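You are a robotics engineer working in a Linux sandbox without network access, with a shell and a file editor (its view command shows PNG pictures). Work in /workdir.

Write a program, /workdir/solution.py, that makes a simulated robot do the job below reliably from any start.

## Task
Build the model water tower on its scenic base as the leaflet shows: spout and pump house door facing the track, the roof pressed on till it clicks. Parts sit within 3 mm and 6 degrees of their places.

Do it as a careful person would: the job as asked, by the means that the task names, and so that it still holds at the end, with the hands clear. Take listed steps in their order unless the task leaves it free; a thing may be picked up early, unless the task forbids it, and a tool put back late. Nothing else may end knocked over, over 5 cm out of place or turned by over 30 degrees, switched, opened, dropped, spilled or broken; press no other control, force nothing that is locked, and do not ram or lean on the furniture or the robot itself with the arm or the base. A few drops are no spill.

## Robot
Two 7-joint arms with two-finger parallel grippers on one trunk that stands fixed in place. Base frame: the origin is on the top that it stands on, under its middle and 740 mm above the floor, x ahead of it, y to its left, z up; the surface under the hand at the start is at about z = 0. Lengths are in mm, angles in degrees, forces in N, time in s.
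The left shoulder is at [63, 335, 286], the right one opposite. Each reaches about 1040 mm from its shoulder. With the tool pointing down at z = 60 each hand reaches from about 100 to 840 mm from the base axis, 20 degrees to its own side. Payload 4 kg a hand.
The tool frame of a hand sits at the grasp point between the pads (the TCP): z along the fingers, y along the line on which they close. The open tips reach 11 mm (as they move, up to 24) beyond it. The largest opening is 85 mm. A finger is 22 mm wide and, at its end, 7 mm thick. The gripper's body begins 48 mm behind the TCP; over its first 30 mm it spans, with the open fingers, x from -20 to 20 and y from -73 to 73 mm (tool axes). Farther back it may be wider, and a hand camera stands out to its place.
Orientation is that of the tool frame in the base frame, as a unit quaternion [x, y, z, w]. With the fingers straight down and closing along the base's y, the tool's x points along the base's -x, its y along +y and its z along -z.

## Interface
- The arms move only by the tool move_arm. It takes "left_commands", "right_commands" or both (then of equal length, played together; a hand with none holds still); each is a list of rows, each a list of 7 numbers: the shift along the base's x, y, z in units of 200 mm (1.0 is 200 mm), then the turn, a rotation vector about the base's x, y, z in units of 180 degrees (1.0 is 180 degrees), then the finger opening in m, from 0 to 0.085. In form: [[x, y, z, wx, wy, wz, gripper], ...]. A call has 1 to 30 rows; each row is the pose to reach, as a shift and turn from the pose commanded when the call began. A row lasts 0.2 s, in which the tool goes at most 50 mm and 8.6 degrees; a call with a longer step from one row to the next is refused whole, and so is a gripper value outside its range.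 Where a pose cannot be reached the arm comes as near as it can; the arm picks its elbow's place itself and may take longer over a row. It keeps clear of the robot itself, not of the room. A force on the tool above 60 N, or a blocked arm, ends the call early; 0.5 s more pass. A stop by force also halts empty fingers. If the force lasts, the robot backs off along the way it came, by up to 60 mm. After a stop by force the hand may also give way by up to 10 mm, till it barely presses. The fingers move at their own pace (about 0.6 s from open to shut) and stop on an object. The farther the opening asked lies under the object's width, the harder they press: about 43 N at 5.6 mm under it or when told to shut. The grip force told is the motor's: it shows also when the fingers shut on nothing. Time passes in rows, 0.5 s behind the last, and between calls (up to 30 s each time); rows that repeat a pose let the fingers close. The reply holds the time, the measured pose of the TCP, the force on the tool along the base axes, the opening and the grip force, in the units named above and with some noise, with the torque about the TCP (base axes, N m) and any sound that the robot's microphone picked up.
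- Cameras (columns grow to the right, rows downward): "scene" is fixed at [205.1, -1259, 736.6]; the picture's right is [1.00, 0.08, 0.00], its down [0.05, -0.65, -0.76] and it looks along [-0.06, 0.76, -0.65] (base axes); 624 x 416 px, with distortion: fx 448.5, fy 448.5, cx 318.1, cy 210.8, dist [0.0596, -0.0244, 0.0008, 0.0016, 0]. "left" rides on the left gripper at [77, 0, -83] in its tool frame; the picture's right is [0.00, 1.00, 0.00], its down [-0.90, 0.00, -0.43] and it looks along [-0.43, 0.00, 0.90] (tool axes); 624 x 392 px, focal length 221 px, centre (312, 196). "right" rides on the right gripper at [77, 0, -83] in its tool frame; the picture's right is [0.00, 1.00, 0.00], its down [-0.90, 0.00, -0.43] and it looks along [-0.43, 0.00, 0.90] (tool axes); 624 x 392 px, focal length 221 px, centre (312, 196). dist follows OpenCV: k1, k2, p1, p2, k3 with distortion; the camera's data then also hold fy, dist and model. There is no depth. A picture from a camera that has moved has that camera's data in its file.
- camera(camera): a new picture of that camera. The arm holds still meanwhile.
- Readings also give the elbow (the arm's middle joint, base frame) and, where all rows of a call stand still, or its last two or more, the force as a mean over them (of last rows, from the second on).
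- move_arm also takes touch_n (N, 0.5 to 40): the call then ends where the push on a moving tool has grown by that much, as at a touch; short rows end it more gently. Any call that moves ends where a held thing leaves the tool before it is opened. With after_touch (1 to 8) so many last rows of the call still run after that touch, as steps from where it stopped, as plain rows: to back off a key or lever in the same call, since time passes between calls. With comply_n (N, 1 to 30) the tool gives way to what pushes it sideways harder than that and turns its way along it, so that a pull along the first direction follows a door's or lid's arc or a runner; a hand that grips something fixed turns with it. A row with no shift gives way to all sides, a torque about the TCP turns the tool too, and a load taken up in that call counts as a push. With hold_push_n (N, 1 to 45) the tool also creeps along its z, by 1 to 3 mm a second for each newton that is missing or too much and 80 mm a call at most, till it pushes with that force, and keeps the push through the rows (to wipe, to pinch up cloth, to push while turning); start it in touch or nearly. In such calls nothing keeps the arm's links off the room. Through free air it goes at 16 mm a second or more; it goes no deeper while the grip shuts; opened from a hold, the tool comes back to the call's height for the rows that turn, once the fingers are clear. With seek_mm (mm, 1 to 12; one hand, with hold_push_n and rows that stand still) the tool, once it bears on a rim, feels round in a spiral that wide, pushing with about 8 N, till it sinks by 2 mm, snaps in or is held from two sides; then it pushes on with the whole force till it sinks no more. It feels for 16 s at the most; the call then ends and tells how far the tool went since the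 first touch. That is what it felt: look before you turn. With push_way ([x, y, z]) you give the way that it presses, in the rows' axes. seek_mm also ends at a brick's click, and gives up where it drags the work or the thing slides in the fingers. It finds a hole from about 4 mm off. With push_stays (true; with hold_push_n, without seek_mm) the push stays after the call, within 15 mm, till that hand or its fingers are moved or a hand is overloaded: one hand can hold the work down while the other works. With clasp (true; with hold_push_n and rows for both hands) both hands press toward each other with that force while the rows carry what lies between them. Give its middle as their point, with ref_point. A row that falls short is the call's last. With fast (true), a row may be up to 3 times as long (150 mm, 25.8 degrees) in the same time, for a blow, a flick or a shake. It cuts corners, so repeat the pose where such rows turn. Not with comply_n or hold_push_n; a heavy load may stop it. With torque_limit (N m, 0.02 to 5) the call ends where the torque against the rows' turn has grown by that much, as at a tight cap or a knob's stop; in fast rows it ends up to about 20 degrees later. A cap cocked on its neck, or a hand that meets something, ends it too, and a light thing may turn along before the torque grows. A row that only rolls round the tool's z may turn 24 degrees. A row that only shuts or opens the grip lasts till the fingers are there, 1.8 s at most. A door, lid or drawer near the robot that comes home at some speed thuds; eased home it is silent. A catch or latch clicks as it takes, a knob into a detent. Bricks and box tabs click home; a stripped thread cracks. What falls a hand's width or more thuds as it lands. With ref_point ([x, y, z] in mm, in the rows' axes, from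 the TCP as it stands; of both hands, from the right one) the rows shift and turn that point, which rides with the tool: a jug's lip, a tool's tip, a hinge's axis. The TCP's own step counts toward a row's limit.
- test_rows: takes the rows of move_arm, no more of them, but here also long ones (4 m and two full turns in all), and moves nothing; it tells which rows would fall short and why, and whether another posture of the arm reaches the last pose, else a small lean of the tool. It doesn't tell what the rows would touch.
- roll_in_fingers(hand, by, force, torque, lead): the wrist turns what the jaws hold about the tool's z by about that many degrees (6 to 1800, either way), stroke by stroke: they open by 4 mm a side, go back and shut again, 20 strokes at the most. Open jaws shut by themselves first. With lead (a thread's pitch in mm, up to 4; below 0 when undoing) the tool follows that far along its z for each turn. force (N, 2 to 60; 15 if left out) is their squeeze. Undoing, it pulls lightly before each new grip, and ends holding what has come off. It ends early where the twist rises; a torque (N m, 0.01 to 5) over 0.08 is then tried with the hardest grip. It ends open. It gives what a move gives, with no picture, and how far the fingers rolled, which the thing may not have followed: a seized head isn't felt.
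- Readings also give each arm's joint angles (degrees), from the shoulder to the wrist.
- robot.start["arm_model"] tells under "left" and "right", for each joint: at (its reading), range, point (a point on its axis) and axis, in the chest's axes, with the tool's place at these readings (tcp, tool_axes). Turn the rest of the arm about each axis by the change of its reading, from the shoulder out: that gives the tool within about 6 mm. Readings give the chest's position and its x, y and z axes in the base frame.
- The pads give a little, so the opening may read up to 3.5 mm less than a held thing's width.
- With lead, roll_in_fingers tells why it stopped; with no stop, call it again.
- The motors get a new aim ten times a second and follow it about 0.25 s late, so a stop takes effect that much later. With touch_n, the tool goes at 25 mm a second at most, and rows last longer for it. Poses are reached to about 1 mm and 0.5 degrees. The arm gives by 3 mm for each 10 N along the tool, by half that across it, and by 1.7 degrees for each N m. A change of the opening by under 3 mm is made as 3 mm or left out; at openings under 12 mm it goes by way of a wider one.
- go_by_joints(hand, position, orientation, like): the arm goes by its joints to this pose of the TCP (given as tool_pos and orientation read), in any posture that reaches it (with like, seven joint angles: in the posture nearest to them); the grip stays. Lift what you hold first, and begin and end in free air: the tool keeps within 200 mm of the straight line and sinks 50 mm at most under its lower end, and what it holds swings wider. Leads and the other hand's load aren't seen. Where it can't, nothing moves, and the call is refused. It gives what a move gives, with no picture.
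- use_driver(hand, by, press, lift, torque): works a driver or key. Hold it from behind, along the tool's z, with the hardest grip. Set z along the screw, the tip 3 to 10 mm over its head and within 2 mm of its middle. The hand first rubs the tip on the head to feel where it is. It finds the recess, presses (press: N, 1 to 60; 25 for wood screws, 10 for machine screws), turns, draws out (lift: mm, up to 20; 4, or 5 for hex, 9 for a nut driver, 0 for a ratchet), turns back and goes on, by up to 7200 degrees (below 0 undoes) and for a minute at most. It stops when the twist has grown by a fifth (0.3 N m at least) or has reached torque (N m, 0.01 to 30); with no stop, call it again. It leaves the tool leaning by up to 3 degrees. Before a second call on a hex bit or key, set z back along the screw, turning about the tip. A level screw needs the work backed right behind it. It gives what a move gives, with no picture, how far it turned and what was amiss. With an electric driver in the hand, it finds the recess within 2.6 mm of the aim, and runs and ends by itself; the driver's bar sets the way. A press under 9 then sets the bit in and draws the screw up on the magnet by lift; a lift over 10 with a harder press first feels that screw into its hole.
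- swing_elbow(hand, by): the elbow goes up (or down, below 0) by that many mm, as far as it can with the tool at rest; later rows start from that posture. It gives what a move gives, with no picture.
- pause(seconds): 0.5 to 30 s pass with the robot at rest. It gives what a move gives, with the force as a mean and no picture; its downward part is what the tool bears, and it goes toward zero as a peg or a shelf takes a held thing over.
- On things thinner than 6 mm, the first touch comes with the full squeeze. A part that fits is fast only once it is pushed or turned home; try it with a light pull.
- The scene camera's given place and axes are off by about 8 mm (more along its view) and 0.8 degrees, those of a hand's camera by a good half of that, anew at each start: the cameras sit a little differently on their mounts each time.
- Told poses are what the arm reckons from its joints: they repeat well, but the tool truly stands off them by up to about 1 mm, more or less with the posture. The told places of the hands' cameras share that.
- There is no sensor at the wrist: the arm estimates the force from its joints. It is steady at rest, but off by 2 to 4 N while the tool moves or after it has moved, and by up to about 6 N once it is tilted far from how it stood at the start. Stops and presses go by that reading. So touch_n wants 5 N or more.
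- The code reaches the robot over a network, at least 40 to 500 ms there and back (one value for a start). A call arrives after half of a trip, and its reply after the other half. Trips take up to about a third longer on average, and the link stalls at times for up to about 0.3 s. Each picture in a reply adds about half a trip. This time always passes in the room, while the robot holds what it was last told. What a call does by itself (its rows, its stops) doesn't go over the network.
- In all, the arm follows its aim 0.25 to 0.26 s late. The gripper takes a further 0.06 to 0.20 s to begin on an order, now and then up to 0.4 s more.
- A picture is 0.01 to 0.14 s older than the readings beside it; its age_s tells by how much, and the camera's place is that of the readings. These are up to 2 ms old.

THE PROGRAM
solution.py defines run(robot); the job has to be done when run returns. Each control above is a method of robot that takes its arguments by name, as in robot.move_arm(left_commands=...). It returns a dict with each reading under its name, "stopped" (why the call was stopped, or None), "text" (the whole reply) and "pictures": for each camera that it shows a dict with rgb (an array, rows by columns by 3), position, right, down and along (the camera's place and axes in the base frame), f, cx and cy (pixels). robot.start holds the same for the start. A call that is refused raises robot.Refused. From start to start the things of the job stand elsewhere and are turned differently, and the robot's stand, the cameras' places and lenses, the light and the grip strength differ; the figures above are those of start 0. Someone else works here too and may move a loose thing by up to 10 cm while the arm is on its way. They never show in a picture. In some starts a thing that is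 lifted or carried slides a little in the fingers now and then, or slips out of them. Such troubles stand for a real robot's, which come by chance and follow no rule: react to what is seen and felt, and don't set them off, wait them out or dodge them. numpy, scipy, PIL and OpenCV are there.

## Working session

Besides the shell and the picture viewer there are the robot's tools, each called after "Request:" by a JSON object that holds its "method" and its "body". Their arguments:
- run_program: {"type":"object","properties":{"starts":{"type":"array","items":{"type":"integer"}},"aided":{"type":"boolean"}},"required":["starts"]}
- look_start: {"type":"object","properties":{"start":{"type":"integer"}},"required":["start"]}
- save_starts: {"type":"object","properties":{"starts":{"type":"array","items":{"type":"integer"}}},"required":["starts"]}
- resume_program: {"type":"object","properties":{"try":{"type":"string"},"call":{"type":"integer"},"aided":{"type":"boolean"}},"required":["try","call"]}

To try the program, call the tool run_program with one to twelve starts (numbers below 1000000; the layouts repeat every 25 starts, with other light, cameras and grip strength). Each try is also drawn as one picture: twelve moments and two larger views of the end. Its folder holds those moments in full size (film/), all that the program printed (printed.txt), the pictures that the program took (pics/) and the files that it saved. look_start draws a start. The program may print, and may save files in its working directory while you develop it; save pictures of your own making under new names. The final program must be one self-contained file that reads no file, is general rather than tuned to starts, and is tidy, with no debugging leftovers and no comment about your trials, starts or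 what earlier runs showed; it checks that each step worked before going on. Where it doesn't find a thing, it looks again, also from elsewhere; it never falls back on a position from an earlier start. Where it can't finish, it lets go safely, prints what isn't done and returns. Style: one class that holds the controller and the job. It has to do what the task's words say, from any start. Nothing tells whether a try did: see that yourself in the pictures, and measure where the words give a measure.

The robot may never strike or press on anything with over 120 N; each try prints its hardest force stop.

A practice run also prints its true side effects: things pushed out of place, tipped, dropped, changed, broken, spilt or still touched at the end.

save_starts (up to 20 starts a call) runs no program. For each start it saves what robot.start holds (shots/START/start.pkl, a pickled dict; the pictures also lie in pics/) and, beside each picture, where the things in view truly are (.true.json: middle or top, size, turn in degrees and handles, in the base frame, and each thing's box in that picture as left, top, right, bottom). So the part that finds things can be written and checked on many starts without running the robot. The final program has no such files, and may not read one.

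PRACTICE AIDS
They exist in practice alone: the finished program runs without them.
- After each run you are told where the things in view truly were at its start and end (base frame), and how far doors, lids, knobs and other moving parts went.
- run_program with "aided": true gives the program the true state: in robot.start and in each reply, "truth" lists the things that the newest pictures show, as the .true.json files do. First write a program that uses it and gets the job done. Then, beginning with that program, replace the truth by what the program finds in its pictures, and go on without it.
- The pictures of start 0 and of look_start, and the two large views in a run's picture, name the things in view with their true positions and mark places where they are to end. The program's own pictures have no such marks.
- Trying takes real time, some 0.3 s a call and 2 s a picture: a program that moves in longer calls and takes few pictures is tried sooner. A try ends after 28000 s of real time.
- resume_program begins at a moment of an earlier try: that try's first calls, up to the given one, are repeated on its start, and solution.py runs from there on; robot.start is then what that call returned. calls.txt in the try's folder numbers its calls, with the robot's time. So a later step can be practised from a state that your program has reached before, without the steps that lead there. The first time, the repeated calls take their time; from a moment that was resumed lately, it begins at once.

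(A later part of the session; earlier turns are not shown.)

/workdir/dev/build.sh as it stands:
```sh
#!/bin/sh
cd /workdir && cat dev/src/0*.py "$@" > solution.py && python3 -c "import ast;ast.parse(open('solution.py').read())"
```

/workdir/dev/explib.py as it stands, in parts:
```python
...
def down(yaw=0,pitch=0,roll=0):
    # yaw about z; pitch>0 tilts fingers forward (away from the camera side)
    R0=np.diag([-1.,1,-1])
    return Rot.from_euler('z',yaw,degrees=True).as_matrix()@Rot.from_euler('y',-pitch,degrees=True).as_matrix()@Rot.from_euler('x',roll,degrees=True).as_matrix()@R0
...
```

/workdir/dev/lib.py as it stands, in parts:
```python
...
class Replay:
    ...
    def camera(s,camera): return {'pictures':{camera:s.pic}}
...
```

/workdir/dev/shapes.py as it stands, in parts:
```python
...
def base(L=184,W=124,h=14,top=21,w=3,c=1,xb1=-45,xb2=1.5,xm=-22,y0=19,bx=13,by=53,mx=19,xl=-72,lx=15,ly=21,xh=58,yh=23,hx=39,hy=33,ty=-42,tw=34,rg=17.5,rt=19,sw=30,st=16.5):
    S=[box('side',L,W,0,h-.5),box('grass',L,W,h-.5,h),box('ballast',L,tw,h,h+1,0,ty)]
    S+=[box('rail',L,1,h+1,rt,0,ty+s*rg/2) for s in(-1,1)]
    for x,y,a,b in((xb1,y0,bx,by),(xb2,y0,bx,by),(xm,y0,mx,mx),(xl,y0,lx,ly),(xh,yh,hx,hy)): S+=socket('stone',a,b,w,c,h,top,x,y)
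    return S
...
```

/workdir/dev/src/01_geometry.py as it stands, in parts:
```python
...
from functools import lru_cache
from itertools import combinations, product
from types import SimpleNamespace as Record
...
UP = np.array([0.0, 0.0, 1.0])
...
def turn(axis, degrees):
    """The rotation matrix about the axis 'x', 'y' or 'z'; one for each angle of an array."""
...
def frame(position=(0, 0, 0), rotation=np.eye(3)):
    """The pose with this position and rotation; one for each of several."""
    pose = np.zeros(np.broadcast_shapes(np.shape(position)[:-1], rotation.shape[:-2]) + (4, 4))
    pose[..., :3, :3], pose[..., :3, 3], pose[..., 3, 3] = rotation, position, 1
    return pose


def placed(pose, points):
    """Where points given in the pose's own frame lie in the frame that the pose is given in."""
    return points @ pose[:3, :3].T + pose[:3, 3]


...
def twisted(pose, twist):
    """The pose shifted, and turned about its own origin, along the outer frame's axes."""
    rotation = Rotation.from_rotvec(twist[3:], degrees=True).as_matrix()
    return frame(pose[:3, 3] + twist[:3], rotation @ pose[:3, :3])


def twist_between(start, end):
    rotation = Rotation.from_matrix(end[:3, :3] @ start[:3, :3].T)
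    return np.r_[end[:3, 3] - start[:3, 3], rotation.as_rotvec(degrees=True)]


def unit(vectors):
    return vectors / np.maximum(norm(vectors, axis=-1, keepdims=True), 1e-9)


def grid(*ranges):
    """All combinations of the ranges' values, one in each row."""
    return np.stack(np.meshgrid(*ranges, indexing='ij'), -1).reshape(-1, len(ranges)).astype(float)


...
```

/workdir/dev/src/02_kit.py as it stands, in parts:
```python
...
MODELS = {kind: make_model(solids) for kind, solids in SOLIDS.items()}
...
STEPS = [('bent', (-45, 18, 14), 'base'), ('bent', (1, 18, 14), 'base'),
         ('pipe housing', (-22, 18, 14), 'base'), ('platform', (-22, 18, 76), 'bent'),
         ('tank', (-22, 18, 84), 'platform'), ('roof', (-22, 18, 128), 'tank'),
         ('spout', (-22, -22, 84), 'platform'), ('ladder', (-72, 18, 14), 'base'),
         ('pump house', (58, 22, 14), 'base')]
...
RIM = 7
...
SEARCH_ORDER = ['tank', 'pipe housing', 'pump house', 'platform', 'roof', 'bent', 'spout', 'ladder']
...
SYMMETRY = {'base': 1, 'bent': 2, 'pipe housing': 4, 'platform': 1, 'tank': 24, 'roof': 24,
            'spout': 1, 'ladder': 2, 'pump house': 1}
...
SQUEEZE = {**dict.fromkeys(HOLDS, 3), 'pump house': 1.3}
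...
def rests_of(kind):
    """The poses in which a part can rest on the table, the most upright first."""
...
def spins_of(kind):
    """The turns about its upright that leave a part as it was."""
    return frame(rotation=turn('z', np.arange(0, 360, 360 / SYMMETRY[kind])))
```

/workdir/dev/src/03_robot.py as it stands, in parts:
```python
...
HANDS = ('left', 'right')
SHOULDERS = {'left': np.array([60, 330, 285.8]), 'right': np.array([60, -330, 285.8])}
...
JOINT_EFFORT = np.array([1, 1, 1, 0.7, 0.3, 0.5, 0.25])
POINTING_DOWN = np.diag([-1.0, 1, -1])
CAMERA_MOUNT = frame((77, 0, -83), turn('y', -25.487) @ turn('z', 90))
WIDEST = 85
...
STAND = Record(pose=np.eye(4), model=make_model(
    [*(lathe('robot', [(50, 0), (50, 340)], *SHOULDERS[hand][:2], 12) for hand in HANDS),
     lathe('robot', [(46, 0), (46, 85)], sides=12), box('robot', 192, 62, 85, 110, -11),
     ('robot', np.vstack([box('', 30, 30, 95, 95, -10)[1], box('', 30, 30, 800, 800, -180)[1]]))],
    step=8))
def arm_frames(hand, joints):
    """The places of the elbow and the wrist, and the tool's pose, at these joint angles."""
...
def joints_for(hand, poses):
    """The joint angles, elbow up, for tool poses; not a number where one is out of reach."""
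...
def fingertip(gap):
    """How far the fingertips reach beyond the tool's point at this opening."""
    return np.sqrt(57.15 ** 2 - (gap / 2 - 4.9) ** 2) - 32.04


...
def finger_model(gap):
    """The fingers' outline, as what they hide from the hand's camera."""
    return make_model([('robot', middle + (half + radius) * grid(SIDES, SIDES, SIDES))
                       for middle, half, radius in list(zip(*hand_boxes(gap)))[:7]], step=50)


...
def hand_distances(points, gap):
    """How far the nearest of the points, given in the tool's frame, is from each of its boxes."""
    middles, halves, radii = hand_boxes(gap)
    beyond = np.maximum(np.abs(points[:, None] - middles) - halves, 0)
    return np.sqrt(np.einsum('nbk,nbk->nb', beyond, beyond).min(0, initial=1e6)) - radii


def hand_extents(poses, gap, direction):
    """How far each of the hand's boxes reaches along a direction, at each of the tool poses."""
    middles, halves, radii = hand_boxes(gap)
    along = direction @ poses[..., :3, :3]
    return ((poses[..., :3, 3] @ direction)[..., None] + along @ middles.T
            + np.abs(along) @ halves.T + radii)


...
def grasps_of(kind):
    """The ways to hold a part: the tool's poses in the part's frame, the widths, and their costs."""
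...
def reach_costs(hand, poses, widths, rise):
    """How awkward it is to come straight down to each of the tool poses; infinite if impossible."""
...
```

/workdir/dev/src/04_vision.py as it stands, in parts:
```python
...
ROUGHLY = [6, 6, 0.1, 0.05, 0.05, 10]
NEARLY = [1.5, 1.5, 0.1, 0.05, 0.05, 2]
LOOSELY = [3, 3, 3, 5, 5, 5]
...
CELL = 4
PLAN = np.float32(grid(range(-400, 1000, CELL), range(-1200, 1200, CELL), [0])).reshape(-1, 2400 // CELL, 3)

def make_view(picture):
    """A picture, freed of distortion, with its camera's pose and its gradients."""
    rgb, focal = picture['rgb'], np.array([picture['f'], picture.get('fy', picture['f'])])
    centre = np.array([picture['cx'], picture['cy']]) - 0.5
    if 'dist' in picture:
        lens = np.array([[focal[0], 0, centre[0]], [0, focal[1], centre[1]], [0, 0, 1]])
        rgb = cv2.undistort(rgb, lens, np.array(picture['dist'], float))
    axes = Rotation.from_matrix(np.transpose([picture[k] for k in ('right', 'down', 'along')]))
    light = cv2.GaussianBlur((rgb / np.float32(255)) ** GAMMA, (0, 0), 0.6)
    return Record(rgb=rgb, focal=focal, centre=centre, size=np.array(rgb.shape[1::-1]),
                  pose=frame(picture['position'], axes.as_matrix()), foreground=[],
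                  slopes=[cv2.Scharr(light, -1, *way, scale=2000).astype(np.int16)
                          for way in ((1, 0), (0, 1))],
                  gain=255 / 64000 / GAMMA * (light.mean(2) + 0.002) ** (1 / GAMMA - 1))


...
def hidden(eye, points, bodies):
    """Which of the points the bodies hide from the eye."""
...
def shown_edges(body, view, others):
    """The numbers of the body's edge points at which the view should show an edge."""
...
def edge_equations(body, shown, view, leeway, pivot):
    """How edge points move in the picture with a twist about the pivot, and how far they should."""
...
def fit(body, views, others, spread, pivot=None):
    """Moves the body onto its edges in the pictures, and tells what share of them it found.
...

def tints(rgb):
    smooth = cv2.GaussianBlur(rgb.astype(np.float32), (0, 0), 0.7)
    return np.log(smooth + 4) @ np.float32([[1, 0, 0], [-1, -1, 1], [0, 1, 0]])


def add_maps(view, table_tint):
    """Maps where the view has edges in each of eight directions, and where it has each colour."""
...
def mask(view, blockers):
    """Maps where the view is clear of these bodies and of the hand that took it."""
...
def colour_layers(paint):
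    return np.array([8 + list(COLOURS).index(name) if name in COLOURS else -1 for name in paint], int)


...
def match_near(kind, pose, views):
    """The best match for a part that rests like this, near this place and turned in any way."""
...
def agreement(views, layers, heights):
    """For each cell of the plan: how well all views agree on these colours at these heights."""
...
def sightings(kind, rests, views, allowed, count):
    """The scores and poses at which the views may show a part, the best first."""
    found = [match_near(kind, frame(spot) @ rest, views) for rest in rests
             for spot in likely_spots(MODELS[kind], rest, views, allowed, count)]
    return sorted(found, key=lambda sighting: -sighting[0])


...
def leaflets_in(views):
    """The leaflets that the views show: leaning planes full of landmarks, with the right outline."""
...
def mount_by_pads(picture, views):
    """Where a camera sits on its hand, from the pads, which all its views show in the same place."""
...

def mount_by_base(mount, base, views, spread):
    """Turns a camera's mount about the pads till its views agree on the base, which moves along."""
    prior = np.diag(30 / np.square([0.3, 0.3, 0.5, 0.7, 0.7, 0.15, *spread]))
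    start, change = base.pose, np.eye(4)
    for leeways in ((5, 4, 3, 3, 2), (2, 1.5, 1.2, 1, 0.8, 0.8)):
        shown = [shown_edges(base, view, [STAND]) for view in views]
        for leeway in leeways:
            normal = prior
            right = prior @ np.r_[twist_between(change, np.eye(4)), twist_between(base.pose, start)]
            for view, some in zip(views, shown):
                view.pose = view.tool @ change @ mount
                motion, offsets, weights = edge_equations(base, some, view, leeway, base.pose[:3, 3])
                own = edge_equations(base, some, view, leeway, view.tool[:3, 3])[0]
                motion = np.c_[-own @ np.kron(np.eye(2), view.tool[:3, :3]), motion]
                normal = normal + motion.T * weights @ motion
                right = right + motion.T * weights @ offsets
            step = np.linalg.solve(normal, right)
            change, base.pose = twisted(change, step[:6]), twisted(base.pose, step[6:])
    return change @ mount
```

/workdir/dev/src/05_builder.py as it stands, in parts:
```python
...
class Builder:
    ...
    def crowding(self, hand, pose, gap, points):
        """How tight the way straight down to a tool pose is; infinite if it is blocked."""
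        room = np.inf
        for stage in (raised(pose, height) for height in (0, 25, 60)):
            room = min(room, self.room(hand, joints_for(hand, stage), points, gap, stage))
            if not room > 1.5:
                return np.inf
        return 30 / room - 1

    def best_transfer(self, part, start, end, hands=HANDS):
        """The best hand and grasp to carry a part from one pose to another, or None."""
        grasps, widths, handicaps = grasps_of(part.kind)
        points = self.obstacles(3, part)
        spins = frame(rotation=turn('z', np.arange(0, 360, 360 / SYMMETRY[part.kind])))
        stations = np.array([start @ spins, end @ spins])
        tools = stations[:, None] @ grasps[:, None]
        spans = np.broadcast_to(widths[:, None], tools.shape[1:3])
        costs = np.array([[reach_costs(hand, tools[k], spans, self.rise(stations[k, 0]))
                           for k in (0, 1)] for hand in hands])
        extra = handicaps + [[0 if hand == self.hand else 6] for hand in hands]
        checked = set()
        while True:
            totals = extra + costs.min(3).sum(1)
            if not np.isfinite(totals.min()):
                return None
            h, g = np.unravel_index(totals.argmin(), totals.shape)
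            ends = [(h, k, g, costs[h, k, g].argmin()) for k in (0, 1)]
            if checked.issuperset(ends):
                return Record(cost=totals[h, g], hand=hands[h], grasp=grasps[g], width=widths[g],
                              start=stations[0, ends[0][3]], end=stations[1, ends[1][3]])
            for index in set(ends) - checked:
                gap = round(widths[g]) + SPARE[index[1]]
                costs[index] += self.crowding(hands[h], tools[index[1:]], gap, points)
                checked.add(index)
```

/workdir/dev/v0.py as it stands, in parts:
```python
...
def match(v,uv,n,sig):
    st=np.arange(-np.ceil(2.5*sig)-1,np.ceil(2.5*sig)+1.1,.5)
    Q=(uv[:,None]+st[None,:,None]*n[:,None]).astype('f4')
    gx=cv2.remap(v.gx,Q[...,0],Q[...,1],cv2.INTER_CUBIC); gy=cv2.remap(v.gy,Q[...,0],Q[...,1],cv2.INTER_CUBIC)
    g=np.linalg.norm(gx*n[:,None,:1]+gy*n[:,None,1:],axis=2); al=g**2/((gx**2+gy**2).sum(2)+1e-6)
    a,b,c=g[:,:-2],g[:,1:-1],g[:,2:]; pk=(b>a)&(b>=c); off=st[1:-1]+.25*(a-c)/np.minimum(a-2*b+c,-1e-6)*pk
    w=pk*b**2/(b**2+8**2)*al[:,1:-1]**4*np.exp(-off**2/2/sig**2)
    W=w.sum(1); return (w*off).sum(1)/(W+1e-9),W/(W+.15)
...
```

View /workdir/start0/pics/000_scene.png

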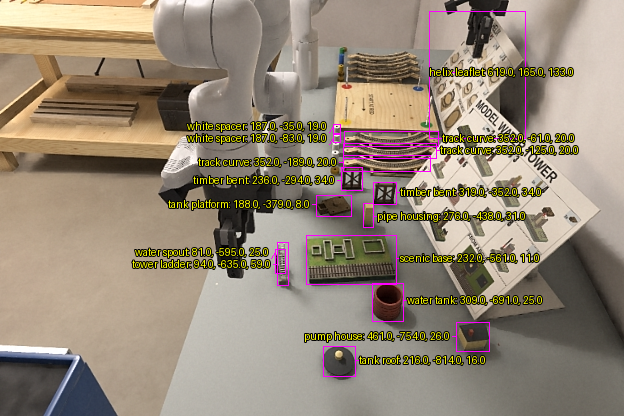

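```bash
cd /workdir; cp -r dev/src tmp/src_old; rm dev/src/05_builder.py dev/src/06_handling.py
python3 - <<'E'
import re
s=open('dev/src/04_vision.py').read()
s=s.replace('''def tints(rgb):''','''def share_found(body, view, others):
    """What share of the body's edges one view shows where they should be."""
    weights = edge_equations(body, shown_edges(body, view, others), view, 0.7, np.zeros(3))[2]
    return weights.sum() / (len(weights) + 10)


def tints(rgb):''')
s=s.replace("def mount_by_base(mount, base, views, spread):","def mount_by_base(mount, base, views, others, spread):").replace("shown = [shown_edges(base, view, [STAND]) for view in views]","shown = [shown_edges(base, view, others) for view in views]")
open('dev/src/04_vision.py','w').write(s)
E
cat > dev/src/05_moving.py <<'E'
# ----------------------------------------------------------------------------------- the job

# The height that the hand and its load keep on their way: once the things on the table are known,
# and till then.
CRUISE, ALOFT = 135, 290

# How much wider than a part the fingers open to take it, and to let it go.
SPARE = (13, 7)

# The smallest twist that the arm follows.
STEP = np.repeat([1, 0.5], 3)

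# Where a part that lands on a rim is tried next: along the pads, and across them.
NUDGES = [(0, 0), (0, 0), (1.5, 0), (-1.5, 0), (0, 1.5), (0, -1.5), (3, 0), (-3, 0)]


class Builder:
    """Drives the robot and builds the tower.

    A setback that another attempt may mend raises InterruptedError; a dead end, RuntimeError.
    A thing's pose is None while it is lost; its spot is where it was last known to be. Its seat
    is its pose on the base, None while it is loose.
    """

    def __init__(self, robot):
        self.robot = robot
        self.state = dict(robot.start)
        self.hand = None
        self.held = None
        self.clicked = False
        self.cruise = ALOFT
        self.openings = dict.fromkeys(HANDS, WIDEST)
        self.mounts = dict.fromkeys(HANDS, CAMERA_MOUNT)
        self.table_tints = {}
        self.bare = None
        self.leaflets = []
        self.base, *self.parts = (Record(kind=kind, model=MODELS[kind], pose=None, spot=None, seat=None)
                                  for kind in ['base', *(step[0] for step in STEPS)])
        self.base.seat = np.eye(4)

    # ---- readings and plain moves

    def call(self, control, **arguments):
        """Works a control, listens for a click, and feels whether the fingers still hold."""
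        reply = getattr(self.robot, control)(**arguments)
        self.state.update(reply)
        self.clicked |= any(sound in str(reply.get('heard')) for sound in ('snap', 'click'))
        if self.held and self.reading('finger_force') < 3:
            part, self.held = self.held, None
            part.pose = self.tool() @ part.in_hand
            self.lose(part, 'slipped out of the fingers')
        return reply

    def lose(self, body, reason):
        body.spot, body.pose = placed(body.pose, body.model.middle) * (1, 1, 0), None
        raise InterruptedError(f'the {body.kind} {reason}')

    def reading(self, name):
        return np.array(self.state[f'{self.hand}_{name}'], float)

    def tool(self):
        return frame(self.reading('tool_pos'),
                     Rotation.from_quat(self.reading('orientation')).as_matrix())

    def rows(self, twist, count):
        scaled = twist / np.repeat([200, 180], 3)
        rows = [[*(scaled * k / count).tolist(), self.openings[self.hand] / 1000]
                for k in range(1, count + 1)]
        return {f'{self.hand}_commands': rows}

    def move(self, target, stride=25, **options):
        """Takes the tool straight to a pose; tells whether it got there without a stop."""
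        twist = np.round(twist_between(self.tool(), target) / STEP) * STEP
        if not twist.any():
            return True
        count = int(max(norm(twist[:3]) / stride, norm(twist[3:]) / 6)) + 1
        return not self.call('move_arm', **self.rows(twist, min(count, 30)), **options)['stopped']

    def advance(self, target):
        """Takes the tool to a pose among the things, where it should touch nothing."""
        if not self.move(target, touch_n=8) or norm(twist_between(self.tool(), target)) > 4:
            raise InterruptedError('the hand was held up on its way')

    def settle(self, target, point):
        """Brings the tool as near to a pose as its steps allow, and one point of its own nearest."""
        for _ in range(3):
            near = twisted(self.tool(), np.round(twist_between(self.tool(), target) / STEP) * STEP)
            self.move(frame(placed(target, point) - placed(near, point)) @ near)

    def set_opening(self, opening):
        self.openings[self.hand] = min(opening, WIDEST)
        self.call('move_arm', **self.rows(np.zeros(6), 1))

    def swing(self, joints, pose=None):
        """Goes to a posture by the joints, in hops short enough to stay on the straight way."""
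        start = self.reading('joint angles')
        count = int(np.abs((joints - start) * JOINT_EFFORT).max() / 30) + 1
        for k in range(1, count + 1):
            like = start + (joints - start) * k / count
            goal = pose if k == count and pose is not None else arm_frames(self.hand, like)[2]
            self.call('go_by_joints', hand=self.hand, position=goal[:3, 3].tolist(),
                      orientation=Rotation.from_matrix(goal[:3, :3]).as_quat().tolist(),
                      like=like.tolist())

    def folded(self, elbow):
        """The posture with the upper arm upright and the hand drawn in, on the side where it is."""
        x, y, _ = self.reading('tool_pos') - SHOULDERS[self.hand]
        heading = np.degrees(np.arctan2(y, x)) * (-1 if self.hand == 'left' else 1)
        spin = np.clip(self.reading('joint angles')[6], -150, 150)
        return np.array([heading, 0, 0, elbow, 0, 108, spin])

    def park(self):
        """Takes the working arm up, out of the way and out of the view."""
        for joints in [*(self.route(self.folded(70)) or [self.folded(70)]), self.folded(12)]:
            self.swing(joints)

    def use(self, hand):
        """Parks the working arm, if it is the other one, and brings this one down."""
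        if hand != self.hand:
            if self.hand:
                self.park()
            self.hand = hand
            self.swing(self.folded(70))

    # ---- keeping clear of things

    def bodies(self, without=None):
        things = [STAND, self.base, *self.leaflets, *self.parts]
        return [body for body in things
                if body is not without and body is not self.held and body.pose is not None]

    def obstacles(self, spacing, without=None):
        """Points about that far apart on everything that the arm must not touch."""
        points = np.vstack([placed(body.pose, body.model.cloud) for body in self.bodies(without)])
        cells = np.round(points / spacing) @ (1, 1e4, 1e8)
        return points[np.unique(cells, return_index=True)[1]]

    def room(self, hand, joints, points, gap, pose=None):
        """How far the arm and its hand are from the points, the other arm and the wall."""
        elbow, wrist, tool = arm_frames(hand, joints)
        tool = tool if pose is None else pose
        local = (points - tool[:3, 3]) @ tool[:3, :3]
        near = (np.abs(local - (20, 0, -167)) < (110, 105, 225)).all(1)
        room = min(30, hand_distances(local[near], gap).min())
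        links = np.vstack([np.linspace(SHOULDERS[hand], elbow, 7)[3:], np.linspace(elbow, wrist, 7)])
        high = points[points[:, 2] > links[:, 2].min() - 85]
        room = min(room, norm(high[:, None] - links, axis=2).min(initial=100) - 55)
        other = SHOULDERS[HANDS[hand == 'left']]
        room = min(room, norm((np.vstack([links, tool[:3, 3]]) - other)[:, :2], axis=1).min() - 130)
        for leaflet in self.leaflets:
            backward = leaflet.pose[:3, 1]
            wall = leaflet.pose[:3, 3] @ backward + 190
            room = min(room, wall - hand_extents(tool, gap, backward).max())
        return room

    def load_room(self, pose, points):
        """How far the held part is from the points."""
        if not self.held:
            return 30
        model = self.held.model
        local = placed(inv(pose @ self.held.in_hand), points) - model.middle
        return norm(np.maximum(np.abs(local) - np.ptp(model.corners, axis=0) / 2, 0), axis=1).min()

    def lowest(self, pose, gap):
        """The height of the lowest point of the hand and of what it holds."""
        lowest = -hand_extents(pose, gap, -UP).max()
        if self.held:
            lowest = min(lowest, placed(pose @ self.held.in_hand, self.held.model.corners)[:, 2].min())
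        return lowest

    def safe_height(self, position):
        """The height from which the hand or its load may move sideways at this place."""
        return max([CRUISE] + [placed(part.pose, part.model.corners)[:, 2].max() + 15
                               for part in self.parts if part.seat is not None
                               and norm(part.pose[:2, 3] - position[:2]) < 110])

    def rise(self, pose):
        """How far over a part's pose its carrying begins or ends."""
        return max(self.safe_height(pose[:3, 3]) - pose[2, 3], 45)

    def withdraw(self):
        """Lifts the hand straight up till it is clear of the things near it."""
        tool = self.tool()
        lift = self.safe_height(tool[:3, 3]) + 5 - self.lowest(tool, self.openings[self.hand])
        self.move(raised(tool, max(lift, 0)), stride=15)

    def route(self, goal):
        """Postures that lead to this one high over the parts and clear of all else, or None."""
        start, gap = self.reading('joint angles'), self.openings[self.hand]
        points = self.obstacles(10)

        def freedom(joints):
            tool = arm_frames(self.hand, joints)[2]
            return tool[:3, 3], np.array([self.room(self.hand, joints, points, gap),
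                                          self.load_room(tool, points), self.lowest(tool, gap)])

        ends = [freedom(start), freedom(goal)]

        def is_free(joints):
            position, free = freedom(joints)
            needs = [there + 0.1 * norm(position - end) for end, there in ends]
            return (free >= np.min([(20, 15, self.cruise), *needs], axis=0) - (3, 3, 10)).all()

        def is_open(a, b):
            count = int(np.abs((b - a) * JOINT_EFFORT).max() / 2.5) + 3
            return all(map(is_free, np.linspace(a, b, count)[1:]))

        def drawn_in(joints, share):
            return joints + share * (np.array([joints[0], 0, 0, 70, 0, 108, joints[6]]) - joints)

        routes = [[goal]]
        for share in (0.15, 0.3, 0.5, 0.75, 1):
            routes += [[drawn_in((start + goal) / 2, share), goal],
                       [drawn_in(start, share), drawn_in(goal, share), goal]]
        return next((way for way in routes if all(map(is_open, [start, *way], way))), None)

    def travel(self, pose):
        """Takes the tool through free air to a pose; tells whether it got there."""
        joints = joints_for(self.hand, pose)
        way = None if np.isnan(joints).any() else self.route(joints)
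        if way is None:
            return False
        try:
            for via in way[:-1]:
                self.swing(via)
            self.swing(joints, pose)
        except self.robot.Refused:
            return False
        return norm(twist_between(self.tool(), pose)) < 5

    def hover(self, pose):
        if not self.travel(pose):
            raise InterruptedError('the arm found no way')

E
cat > dev/src/06_looking.py <<'E'
    # ---- looking

    def snap(self):
        """A picture from the working hand; its camera's pose is taken from the tool's."""
        view = make_view(self.robot.camera(camera=self.hand)['pictures'][self.hand])
        view.gap = float(self.reading('finger_gap'))
        view.tool = frame(self.reading('tool_pos'), view.pose[:3, :3] @ CAMERA_MOUNT[:3, :3].T)
        view.pose = view.tool @ self.mounts[self.hand]
        view.foreground = [Record(model=finger_model(round(view.gap)), pose=view.tool)]
        if self.held:
            view.foreground.append(Record(model=self.held.model, pose=view.tool @ self.held.in_hand))
        if self.hand in self.table_tints:
            add_maps(view, self.table_tints[self.hand])
        return view

    def look_at(self, point, distance, slants, unlike):
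        """A view of a point from about that far, not from where the given views were taken."""
        heading, slant, reach = grid(range(0, 360, 15), slants, distance * np.array([1, 1.2, 1.5])).T
        rotations = turn('z', heading) @ turn('y', 15 - slant) @ POINTING_DOWN
        ways = rotations @ turn('y', -15)[:, 2]
        eyes = point - reach[:, None] * ways
        poses = frame(eyes - rotations @ CAMERA_MOUNT[:3, 3], rotations)
        joints = joints_for(self.hand, poses)
        costs = (np.abs((joints - self.reading('joint angles')) * JOINT_EFFORT).max(1)
                 + 150 * (reach / distance - 1) + 2 * np.abs(slant - slants[0]))
        for view in unlike:
            apart = np.degrees(norm(ways - unit(point - view.pose[:3, 3]), axis=1))
            costs += 8 * np.maximum(0, 32 - apart)
        points, gap = self.obstacles(10), self.openings[self.hand]
        for k in np.argsort(costs)[:np.isfinite(costs).sum()]:
            if (self.lowest(poses[k], gap) >= self.cruise
                    and self.room(self.hand, joints[k], points, gap) >= 25
                    and not hidden(eyes[k], point[None], [STAND, *self.leaflets])[0]
                    and self.travel(poses[k])):
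                return [self.snap()]
        return []

    def look_round(self, point, distance, count, slants=(30, 15, 45)):
        """Views of a point from that many sides, or as many as there are ways to."""
        views = []
        for _ in range(count):
            views += self.look_at(point, distance, slants, views)
        return views

    def explain(self, views, without=None):
        """Masks the known things in the views, so that they are not taken for the one sought."""
        for view in views:
            mask(view, self.bodies(without))
        return views

    def overview(self, point):
        """Views all round a point; they also show where the camera sits and how the table looks."""
        self.set_opening(WIDEST)
        views = self.look_round(point, 430, 6, (25, 40))
        if len(views) < 3:
            return []
        self.mounts[self.hand] = mount_by_pads(self.robot.start['pictures'][self.hand], views)
        self.table_tints[self.hand] = np.median([tints(view.rgb)[:230:3, ::3] for view in views],
                                                axis=(0, 1, 2))
        for view in views:
            view.pose = view.tool @ self.mounts[self.hand]
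            add_maps(view, self.table_tints[self.hand])
        return self.explain(views, self.base)

    def calibrate(self, views, spread):
        self.mounts[self.hand] = mount_by_base(self.mounts[self.hand], self.base, views,
                                               self.bodies(self.base), spread)

    def switch_to(self, hand):
        """Works with this hand from now on; a new one first gets to know its camera."""
        self.use(hand)
        if hand not in self.table_tints:
            views = self.overview(self.base.pose[:3, 3])
            if not views:
                raise InterruptedError(f'the {hand} hand gets no view of the base')
            self.calibrate(views, [1, 1, 1, 0.01, 0.01, 0.3])

    # ---- finding things

    def base_spots(self):
        """Where to look for the base: where the scene camera sees its like, then all over."""
        scene = make_view(self.robot.camera(camera='scene')['pictures']['scene'])
        add_maps(scene, np.median(tints(scene.rgb), axis=(0, 1)))
        found = sightings('base', [np.eye(4)], self.explain([scene]), within((0, 0), 950), 4)
        sweep = turn('z', [0, 40, -40, 80, -80])[:, :, 0] * [[400], [500], [500], [650], [650]]
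        return [pose[:3, 3] for score, pose in found if score > 0.2] + list(sweep)

    def find_base(self):
        """Finds the base, and gives views from all round it."""
        spots = self.base_spots()
        for _ in range(len(spots) + 2):
            if not spots:
                break
            spot = spots.pop(0)
            self.use(min(HANDS, key=lambda hand: norm(SHOULDERS[hand] - spot)))
            views = self.overview(spot)
            if views:
                score, pose = sightings('base', [np.eye(4)], views, within(spot, 450), 3)[0]
                if score > 0.35 and norm(pose[:3, 3] - spot) < 80:
                    self.base.pose = pose
                    return views
                if score > 0.35:
                    spots.insert(0, pose[:3, 3])
        raise RuntimeError('the base is nowhere to be seen')

    def survey(self):
        """Finds the base, the leaflets, the parts and the bare table between them."""
        for self.hand in HANDS:
            self.park()
        self.hand = None
        views = self.find_base()
        self.calibrate(views, [5, 5, 1, 0.01, 0.01, 2])
        self.leaflets = leaflets_in(self.explain(views))
        self.cruise = CRUISE if self.leaflets else ALOFT
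        bare = agreement(views, colour_layers(['table']), [0]) > 0.4
        for part in sorted(self.parts, key=lambda part: SEARCH_ORDER.index(part.kind)):
            part.spot = self.base.pose[:3, 3]
            if not self.recognise(part, rests_of(part.kind)[:1], views, within(part.spot, 600)):
                self.find(part)
            bare |= within(part.spot, part.model.radius + 10)
        known = [body.pose[:3, 3] for body in [self.base, *self.leaflets, *self.parts]]
        hull = ConvexHull(np.array([*known, *SHOULDERS.values()])[:, :2]).equations
        self.bare = bare & (PLAN[..., :2] @ hull[:, :2].T + hull[:, 2] < 45).all(-1)

    def recognise(self, body, rests, views, allowed):
        """Has a close look at the likeliest places in the views; tells whether the thing is at one."""
        found = sightings(body.kind, rests, self.explain(views), allowed, 4)
        while found and found[0][0] > 0.25:
            middle = placed(found[0][1], body.model.middle)
            close = self.explain(self.look_round(middle, 210 + body.model.radius, 2))
            if close:
                score, pose = max((match_near(body.kind, frame(middle * (1, 1, 0)) @ rest, close)
                                   for rest in rests), key=lambda match: match[0])
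                trial = Record(model=body.model, pose=pose)
                share = fit(trial, close, self.bodies(), ROUGHLY)
                if self.judge(body, trial, found[0][0], score, share):
                    body.pose, body.spot = trial.pose, middle * (1, 1, 0)
                    return True
            found = [(score, pose) for score, pose in found
                     if norm(placed(pose, body.model.middle) - middle) > 25]
        return False

    def judge(self, body, trial, first, score, share):
        return score > 0.45 and share > 0.45

    def find(self, body):
        """Looks for a lost thing where it last was, and then in wider and wider rings."""
        rests = rests_of(body.kind)[:1 if body is self.base else None]
        views = self.look_round(body.spot, 330, 3)
        for radius, count in ((0, 0), (200, 5), (400, 9)):
            for way in turn('z', np.linspace(0, 360, count, endpoint=False))[:, :, 0]:
                views += self.look_round(body.spot + radius * way, 330, 1)
            if views and self.recognise(body, rests, views, within(body.spot, radius + 200)):
                return
        raise RuntimeError(f'the {body.kind} is nowhere to be seen')

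    def find_lost(self):
        if self.base.pose is None:
            cruise, self.cruise = self.cruise, ALOFT
            self.find(self.base)
            self.follow_base()
            self.cruise = cruise
        for part in self.parts:
            if part.pose is None:
                self.find(part)

    # ---- measuring

    def follow_base(self):
        for part in self.parts:
            if part.seat is not None:
                part.pose = self.base.pose @ part.seat

    def refit(self, body, views, spread):
        """Measures a thing anew; it is lost if the last view doesn't show it where it should."""
        before = body.pose
        fit(body, views, self.bodies(body), spread)
        if share_found(body, views[-1], self.bodies(body)) < 0.25:
            body.pose = before
            self.lose(body, 'is no longer where it was')

    def refit_load(self, view):
        """Measures how the held part sits in the fingers."""
        fingers, load = view.foreground
        riding = Record(**{**vars(view), 'pose': self.mounts[self.hand], 'foreground': []})
        trial = Record(model=load.model, pose=self.held.in_hand)
        share = fit(trial, [riding], [Record(model=fingers.model, pose=np.eye(4))],
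                    [0.3, 0.2, 0.3, 0.3, 0.4, 0.4], (fingertip(view.gap) - 8) * UP)
        self.held.in_hand, load.pose = trial.pose, view.tool @ trial.pose
        return share

    def measure_seat(self, seat, support, views):
        """Where a seat is, by the base and by the things that bear it."""
        self.refit(self.base, views, NEARLY)
        self.follow_base()
        goal, twists = self.base.pose @ seat, [np.zeros(6)]
        for body in self.parts:
            if body.kind == support and body.seat is not None:
                fit(body, views, self.bodies(body), [1, 1, 0.1, 0.05, 0.05, 1])
                twists.append(twist_between(goal, body.pose @ inv(body.seat) @ seat))
        return twisted(goal, np.mean(twists[1:] or twists, axis=0))

E
cat > dev/src/07_planning.py <<'E'
    # ---- choosing a hand, a grasp and a way

    def crowding(self, hand, pose, gap, rise, points):
        """How tight the way straight down to a tool pose is; infinite if it is blocked."""
        room = np.inf
        for stage in (raised(pose, height) for height in (0, 25, 60, rise)):
            room = min(room, self.room(hand, joints_for(hand, stage), points, gap, stage))
            if not room > 1.5:
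                return np.inf
        return 30 / room - 1

    def best_transfer(self, part, start, end):
        """The best hand and grasp to carry a part from one pose to another, or None."""
        grasps, widths, handicaps = grasps_of(part.kind)
        points, rises = self.obstacles(3, part), (self.rise(start), self.rise(end))
        stations = np.array([start, end])[:, None] @ spins_of(part.kind)
        tools = stations[:, None] @ grasps[:, None]
        spans = np.broadcast_to(widths[:, None], tools.shape[1:3])
        costs = np.array([[reach_costs(hand, tools[k], spans, rises[k]) for k in (0, 1)]
                          for hand in HANDS])
        extra = handicaps + [[0 if hand == self.hand else 6] for hand in HANDS]
        checked = set()
        while len(checked) < 1500:
            totals = extra + costs.min(3).sum(1)
            if not np.isfinite(totals.min()):
                break
            h, g = np.unravel_index(totals.argmin(), totals.shape)
            ends = [(h, k, g, costs[h, k, g].argmin()) for k in (0, 1)]
            if checked.issuperset(ends):
                return Record(part=part, cost=totals[h, g], hand=HANDS[h], grasp=grasps[g],
                              width=widths[g], start=stations[0, ends[0][3]],
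                              end=stations[1, ends[1][3]])
            for index in set(ends) - checked:
                gap = round(widths[g]) + SPARE[index[1]]
                costs[index] += self.crowding(HANDS[h], tools[index[1:]], gap, rises[index[1]], points)
                checked.add(index)
        return None

    def stopovers(self, part, rest):
        """Poses in which the part may rest like this on bare table, at the roomiest places first."""
        free = (self.bare & within(self.base.pose[:3, 3], 350)).astype(np.uint8)
        cells = np.round((self.obstacles(CELL, part) - PLAN[0, 0])[:, :2] / CELL).astype(int)
        free[tuple(np.clip(cells, 0, np.subtract(free.shape, 1)).T)] = 0
        room = CELL * cv2.distanceTransform(free, cv2.DIST_L2, 5)
        for _ in range(10):
            row, column = np.unravel_index(room.argmax(), room.shape)
            if room[row, column] < norm(placed(rest, part.model.corners)[:, :2], axis=1).max() + 12:
                return
            cv2.circle(room, (column, row), 60 // CELL, 0, -1)
            yield from frame(PLAN[row, column],
                             self.base.pose[:3, :3] @ turn('z', [0, 90, 180, 270])) @ rest

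    def detours(self, part, goal):
        """First legs of ways to the goal on which the part is set down and grasped anew."""
        rests = rests_of(part.kind)
        if part.pose[2, 2] < 0.9:
            for rest in (rest for rest in rests if rest[2, 2] > part.pose[2, 2] + 0.2):
                yield from filter(None, (self.best_transfer(part, part.pose, pose)
                                         for pose in self.stopovers(part, rest)))
            return
        for pose in self.stopovers(part, rests[0]):
            second = self.best_transfer(part, pose, goal)
            first = second and self.best_transfer(part, part.pose, pose)
            if first:
                first.cost += second.cost
                yield first

    def plan(self, kind, goal):
        """The next transfer that brings a loose part of this kind to its goal, or nearer to it."""
        loose = [part for part in self.parts if part.kind == kind and part.seat is None]
        plans = list(filter(None, (self.best_transfer(part, part.pose, goal) for part in loose)))
        if not any(plan.cost < 30 for plan in plans):
            plans += [plan for part in loose for plan in islice(self.detours(part, goal), 6)]
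        if not plans:
            raise RuntimeError(f'there is no way to grasp the {kind} and bring it to its place')
        return min(plans, key=lambda plan: plan.cost)

E
cat > dev/src/08_handling.py <<'E'
    # ---- handling a part

    def pick(self, plan):
        """Comes down on a part, measuring it on the way, and lifts it."""
        part, views = plan.part, []
        self.switch_to(plan.hand)
        self.set_opening(plan.width + SPARE[0])
        part.pose, rise = plan.start, self.rise(plan.start)
        self.hover(raised(part.pose @ plan.grasp, rise))
        for height in (rise, 35, 0):
            self.advance(raised(part.pose @ plan.grasp, height))
            views.append(self.snap())
            self.refit(part, views[-2:], ROUGHLY)
        self.advance(part.pose @ plan.grasp)
        self.set_opening(max(plan.width - SQUEEZE[part.kind], 0))
        if self.reading('finger_force') < 3 or abs(self.reading('finger_gap') - plan.width) > 3.5:
            self.set_opening(plan.width + SPARE[0])
            self.lose(part, 'did not come between the pads as it should')
        # The pads square the part up, but leave it as it stood in their own plane.
        pads = frame((fingertip(plan.width) - 8) * UP)
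        off = twist_between(pads, inv(self.tool()) @ part.pose @ plan.grasp @ pads)
        part.in_hand = twisted(pads, off * (1, 0, 1, 0, 1, 0)) @ inv(plan.grasp @ pads)
        self.held = part
        self.move(raised(self.tool(), 20), stride=10)
        self.move(raised(self.tool(), rise - 20))

    def release(self, pose):
        """Lets go of the held part, which rests at this pose, and lifts the hand off it."""
        self.held.pose, self.held = pose, None
        self.set_opening(self.reading('finger_gap') + SPARE[1])
        self.move(raised(self.tool(), 30), stride=6)
        self.withdraw()

    def set_down(self, pose):
        """Sets the held part down on the table."""
        part = self.held
        self.hover(raised(pose, self.rise(pose)) @ inv(part.in_hand))
        self.refit_load(self.snap())
        self.advance(raised(pose, 12) @ inv(part.in_hand))
        self.move(raised(pose, -4) @ inv(part.in_hand), stride=2, touch_n=7)
        self.release(pose)

    def insert(self, seat, support):
        """Brings the held part over its seat and lowers it in; gives the pose that it then has."""
        part, views, goal = self.held, [], self.base.pose @ seat
        rise = self.rise(goal)
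        self.hover(raised(goal, rise) @ inv(part.in_hand))
        for height in (rise, RIM + 20):
            self.advance(raised(goal, height) @ inv(part.in_hand))
            views.append(self.snap())
            self.refit_load(views[-1])
            goal = self.measure_seat(seat, support, views[-2:])
        for along, across in NUDGES:
            self.advance(raised(goal, RIM + 4) @ inv(part.in_hand))
            views.append(self.snap())
            self.refit_load(views[-1])
            goal = self.measure_seat(seat, support, [views[1], views[-1]])
            sideways = self.tool()[:3, 1]
            aim = frame(along * np.cross(sideways, UP) + across * sideways) @ goal @ inv(part.in_hand)
            self.settle(raised(aim, RIM + 3), part.in_hand[:3, 3])
            self.move(raised(self.tool(), aim[2, 3] - self.tool()[2, 3]), stride=1.5, touch_n=7)
            if self.is_home(part, aim):
                return goal
            self.move(raised(self.tool(), aim[2, 3] + RIM + 4 - self.tool()[2, 3]), stride=5)
        raise InterruptedError(f'the {part.kind} does not go into its seat')

    def is_home(self, part, aim):
        return self.tool()[2, 3] - aim[2, 3] < (3.5 if part.kind == 'roof' else 2.5)

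    def press_roof(self):
        """Presses the held roof down, harder and harder, till it clicks."""
        for _ in range(12):
            if self.clicked or self.reading('wrist_force')[2] > 40:
                break
            self.move(raised(self.tool(), -2))
        if not self.clicked:
            raise InterruptedError('the roof does not click')
        self.move(raised(self.tool(), 0.3 * max(self.reading('wrist_force')[2] - 3, 0)))

    def is_seated(self, part, views):
        """Tells whether the views show a part at its seat."""
        trial = Record(model=part.model, pose=self.base.pose @ part.seat)
        share = fit(trial, views, self.bodies(part), LOOSELY)
        off = twist_between(self.base.pose @ part.seat, trial.pose)
        return self.verdict(part, share, off)

    def verdict(self, part, share, off):
        return True

    def put(self, seat, support):
        """Puts the held part into its seat, lets go, and sees that it stays."""
        part, self.clicked = self.held, False
        goal = self.insert(seat, support)
        if part.kind == 'roof':
            self.press_roof()
        part.seat = seat
        self.release(goal)
        views = [self.snap()]
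        views += self.look_at(placed(goal, part.model.middle), 240, (45, 30), views)
        self.refit(self.base, views, NEARLY)
        self.follow_base()
        if not self.is_seated(part, views):
            part.seat = None
            self.lose(part, 'did not stay in its seat')

    def put_away(self):
        """Sets the held part down wherever there is room for it."""
        part, gap = self.held, round(float(self.reading('finger_gap'))) + SPARE[1]
        points = self.obstacles(3)
        for pose in self.stopovers(part, rests_of(part.kind)[0]):
            tool, rise = pose @ inv(part.in_hand), self.rise(pose)
            if (np.isfinite(reach_costs(self.hand, tool[None], np.array([gap]), rise)[0])
                    and np.isfinite(self.crowding(self.hand, tool, gap, rise, points))):
                return self.set_down(pose)
        return self.set_down(part.pose)

    # ---- the job

    def do_step(self, kind, place, support):
        """Gets a part of this kind into its place, over several attempts if need be."""
        for _ in range(10):
            try:
                self.withdraw()
                self.find_lost()
                if self.held:
                    self.put_away()
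                goal = self.base.pose @ frame(place)
                plan = self.plan(kind, goal)
                seat = inv(self.base.pose) @ plan.end
                self.pick(plan)
                if norm(seat[:3, 3] - place) < 1:
                    return self.put(seat, support)
                self.set_down(plan.end)
            except (InterruptedError, self.robot.Refused) as setback:
                print(f'Setback: {setback}.')
        raise RuntimeError(f'the {kind} could not be put in place')

    def build(self):
        try:
            self.survey()
            for step in STEPS:
                self.do_step(*step)
            print('The water tower is built.')
        except RuntimeError as trouble:
            undone = ', '.join(part.kind for part in self.parts if part.seat is None)
            print(f'Stopped, as {trouble}. Not in place: {undone}.')
        self.withdraw()
        self.park()


def run(robot):
    Builder(robot).build()
E
python3 - <<'E'
s=open('/workdir/dev/src/01_geometry.py').read()
s=s.replace("from itertools import combinations, product","from itertools import combinations, islice, product")
open('/workdir/dev/src/01_geometry.py','w').write(s)
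s=open('/workdir/dev/src/04_vision.py').read()
s=s.replace('''def make_view(picture):''','''def within(spot, radius):
    """The cells of the plan that are that near to a spot."""
    return norm(PLAN[..., :2] - spot[:2], axis=-1) < radius


def make_view(picture):''')
open('/workdir/dev/src/04_vision.py','w').write(s)
E
python3 - <<'E'
exec(open('/workdir/dev/lib.py').read())
ALL=pickle.load(open('/workdir/tmp/all.pkl','rb'))
for i in sorted(ALL):
    print(i,[(t['name'][:5],t['centre'][:2],t['yaw']) for t in ALL[i] if 'leaflet' in t['name']], [t['centre'][:2] for t in ALL[i] if t['name']=='scenic base'])
print(ALL[0][0])
E
```

```text
0 [('helix', [619.0, 165.0], -90.0), ('water', [519.0, -479.0], -75.0)] [[232.0, -561.0]]
1 [('water', [571.0, 189.0], -135.0)] [[370.0, 399.0]]
2 [('water', [534.0, -578.0], -99.0), ('helix', [619.0, 165.0], -90.0)] [[199.0, -520.0]]
3 [('water', [569.0, -416.0], -102.0)] [[239.0, -410.0]]
4 [('water', [487.0, 143.0], -139.0)] [[304.0, 373.0]]
6 [('water', [532.0, 56.0], -100.0)] [[307.0, -3.0]]
7 [('water', [542.0, 177.0], -132.0)] [[316.0, 447.0]]
8 [('water', [531.0, -405.0], -83.0)] [[222.0, -407.0]]
9 [('water', [553.0, 14.0], -93.0)] [[154.0, -37.0]]
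10 [('water', [525.0, 156.0], -138.0)] [[294.0, 564.0]]
11 [('helix', [619.0, 165.0], -90.0), ('water', [552.0, -551.0], -89.0)] [[242.0, -500.0]]
12 [('helix', [619.0, 165.0], -90.0), ('water', [551.0, -503.0], -77.0)] [[240.0, -510.0]]
13 [('water', [508.0, 135.0], -130.0)] [[215.0, 404.0]]
14 [('water', [531.0, -22.0], -86.0)] [[243.0, -57.0]]
15 [] [[221.0, 448.0]]
16 [('helix', [619.0, 165.0], -90.0)] [[280.0, -527.0]]
17 [('helix', [619.0, 165.0], -90.0)] [[182.0, -552.0]]
18 [('water', [563.0, -481.0], -94.0)] [[332.0, -416.0]]
19 [('water', [517.0, 167.0], -123.0)] [[316.0, 333.0]]
20 [('water', [500.0, 159.0], -130.0)] [[319.0, 402.0]]
21 [('water', [528.0, 151.0], -139.0)] [[247.0, 431.0]]
22 [('water', [547.0, -107.0], -81.0)] [[243.0, 9.0]]
23 [('water', [517.0, 140.0], -141.0)] [[278.0, 385.0]]
24 [('helix', [619.0, 265.0], -90.0)] [[229.0, -447.0]]
30 [('water', [445.0, 165.0], -137.0)] [[198.0, 519.0]]
{'name': 'scenic base', 'centre': [232.0, -561.0, 11.0], 'size': [184.0, 124.0, 21.0], 'yaw': 8.0, 'tilt': 0, 'foot_top_z': [0.0, 21.0]}
```

```bash
cd /workdir; cat > dev/debug.py <<'E'


import pickle, time, traceback
np.set_printoptions(precision=1,suppress=True,linewidth=200)
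KIND={'scenic base':'base','timber bent':'bent','pipe housing':'pipe housing','tower ladder':'ladder','pump house':'pump house','tank platform':'platform','water tank':'tank','water spout':'spout','tank roof':'roof'}
def true_pose(t):
    k=KIND.get(t['name']); R=turn('z',t['yaw']); c=np.array([*t['centre'][:2],t['foot_top_z'][0]])
    if 'leaflet' in t['name']: return frame(c+R@[0,-96.5,0],R)
    return frame(c+R@[0,{'spout':7,'platform':11}.get(k,0),0],R)
class Rec:
    def __init__(s,robot): s.r=robot; s.start=robot.start; s.Refused=robot.Refused; s.log=[]; s.n=0; s.state=dict(robot.start); s.now=robot.start.get('truth',[]); s.out=open('log.txt','w'); s.last={}
    def say(s,*a): print(s.n,f'p{len(s.log)-1}',' '.join(' '.join(str(x).split()).replace('[ ','[').replace(' ]',']') for x in a),file=s.out,flush=True)
    def __getattr__(s,n):
        def f(**k):
            s.n+=1
            try: r=getattr(s.r,n)(**k)
            except s.Refused as e: s.say('REFUSED',n,np.round(k.get('like',0)),e); raise
            s.state.update(r); s.now=r.get('truth',s.now); b=s.b
            if n=='camera':
                p=dict(r['pictures'][k['camera']]); p['rgb']=cv2.imencode('.png',p['rgb'])[1]
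                s.log.append(dict(cam=k['camera'],pic=p,n=s.n,state={a:v for a,v in s.state.items() if a not in('pictures','text')},held=b.held and (b.held.kind,b.held.in_hand),mount=b.mounts.get(k['camera']),tint=b.table_tints.get(k['camera']),poses=[(q.kind,q.pose,q.seat) for q in [b.base,*b.parts]]))
            elif r['stopped'] or r.get('heard'):
                why=r['stopped'] or ''
                s.say('#',n,'touch' if 'changed by as' in why else why[:110],r.get('heard') or '','F',b.reading('wrist_force'))
            return r
        return f
def run(robot):
    R=Rec(robot); b=R.b=Builder(R); t0=time.process_time()
    def err(kind,pose):
        T=[t for t in R.now if KIND.get(t['name'])==kind]
        if not T or pose is None: return '-'
        t=min(T,key=lambda t:norm(true_pose(t)[:3,3]-pose[:3,3])); e=twist_between(true_pose(t),pose); per=360/SYMMETRY[kind]; e[5]=(e[5]+per/2)%per-per/2
        return f"{e}"+(f" TILT {t['tilt']}" if t['tilt'] else '')
    def wrap(name,after,before=None):
        old=getattr(b,name)
        def f(*a,**k):
            if before: before(*a,**k)
            r=old(*a,**k); after(r,*a,**k); return r
        setattr(b,name,f)
    wrap('judge',lambda r,body,trial,*x:R.say('judge',body.kind,np.round(x,2).tolist(),r,trial.pose[:3,3],round(trial.pose[2,2],1),err(body.kind,trial.pose)))
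    wrap('calibrate',lambda r,*a:R.say('calib',b.hand,twist_between(CAMERA_MOUNT,b.mounts[b.hand]),err('base',b.base.pose)))
    wrap('survey',lambda r:R.say('survey',[(l.pose[:2,3].round().tolist(),round(np.degrees(np.arctan2(l.pose[1,0],l.pose[0,0])))) for l in b.leaflets],'cpu',round(time.process_time()-t0),'t',R.state['time']))
    wrap('plan',lambda p,*a:R.say('PLAN',p.part.kind,p.hand,p.width,'cost',round(p.cost),p.grasp[:3,3],'slants',[round(np.degrees(np.arccos(np.clip(-(q@p.grasp)[2,2],-1,1)))) for q in (p.start,p.end)],'to',p.end[:3,3]))
    wrap('refit',lambda r,body,views,sp:R.say('refit',body.kind,round(share_found(body,views[-1],b.bodies(body)),2),err(body.kind,body.pose)))
    wrap('refit_load',lambda r,v:R.say('load',b.held.kind,np.round(r,2),err(b.held.kind,b.tool()@b.held.in_hand),'grip',b.reading('finger_gap'),b.reading('finger_force')))
    wrap('is_home',lambda r,part,aim:R.say('home',part.kind,r,twist_between(aim,b.tool()),'F',b.reading('wrist_force')))
    wrap('verdict',lambda r,part,share,off:R.say('seated',part.kind,r,round(share,2),off,'true',err(part.kind,b.base.pose@part.seat)))
    wrap('lose',lambda *a:0,lambda body,why:R.say('LOSE',body.kind,why,err(body.kind,body.pose)))
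    wrap('withdraw',lambda *a:0)
    try: b.build()
    except Exception: print(traceback.format_exc()[-1200:])
    finally:
        R.say('end cpu',round(time.process_time()-t0),'t',R.state['time'])
        pickle.dump(dict(log=R.log,start=robot.start,leaflets=[l.pose for l in b.leaflets],bare=b.bare),open('log.pkl','wb'))
E
sh dev/build.sh dev/debug.py
```

```text
(no output)
```

Request:
{"method": "run_program", "body": {"starts": [1], "aided": true}}

```text
start 1: the program ran to its end; ended at 1263 s after 578 calls; force stops 0; side effects: wt house is still touched; picture: runs/014_start1/film.png
truly, at the start (base frame, mm): scenic base middle [370.0, 399.0, 11.0], turned -45.0 degrees; timber bent middle [468.0, 439.0, 34.0], turned -139.0 degrees; timber bent middle [542.0, 468.0, 34.0], turned -154.0 degrees; pipe housing middle [416.0, 701.0, 31.0], turned 177.0 degrees; tower ladder middle [186.0, 432.0, 59.0], turned -147.0 degrees; pump house middle [267.0, 114.0, 26.0], turned -101.0 degrees; tank platform middle [421.0, 529.0, 8.0], turned -129.0 degrees; water tank middle [215.0, 234.0, 25.0], turned -34.0 degrees; water spout middle [233.0, 400.0, 25.0], turned -127.0 degrees; tank roof middle [205.0, 538.0, 16.0], turned 73.0 degrees; thumb nut middle [468.0, 624.0, 7.0], turned 45.0 degrees; white spacer middle [501.0, 660.0, 19.0], turned -135.0 degrees; track curve middle [611.0, 537.0, 20.0], turned -135.0 degrees; white spacer middle [535.0, 694.0, 19.0], turned -135.0 degrees; track curve middle [656.0, 582.0, 20.0], turned -135.0 degrees; white spacer middle [569.0, 728.0, 19.0], turned -135.0 degrees
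truly, at the end (base frame, mm): scenic base middle [370.0, 399.0, 11.0], turned -45.0 degrees; timber bent middle [351.0, 444.0, 48.0], turned 135.0 degrees; timber bent middle [383.0, 411.0, 48.0], turned -45.0 degrees; pipe housing middle [367.0, 427.0, 45.0], turned -135.0 degrees; tower ladder middle [332.0, 463.0, 73.0], turned -45.0 degrees; pump house middle [402.0, 418.0, 850.0], turned 69.0 degrees; tank platform middle [360.0, 420.0, 83.0], turned -45.0 degrees; water tank middle [367.0, 428.0, 109.0], turned 19.0 degrees; water spout middle [334.0, 395.0, 109.0], turned -45.0 degrees; tank roof middle [367.0, 428.0, 144.0], turned -143.0 degrees
Setback: the pump house did not come between the pads as it should.
Setback: the pump house did not come between the pads as it should.
Setback: the pump house did not come between the pads as it should.
Setback: the pump house did not come between the pads as it should.
Setback: the pump house did not come between the pads as it should.
Setback: the pump house did not come between the pads as it should.
Setback: the pump house did not come between the pads as it should.
Setback: the pump house did not come between the pads as it should.
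Setback: the pump house slipped out of the fingers.
Stopped, as the pump house is nowhere to be seen. Not in place: pump house.
```

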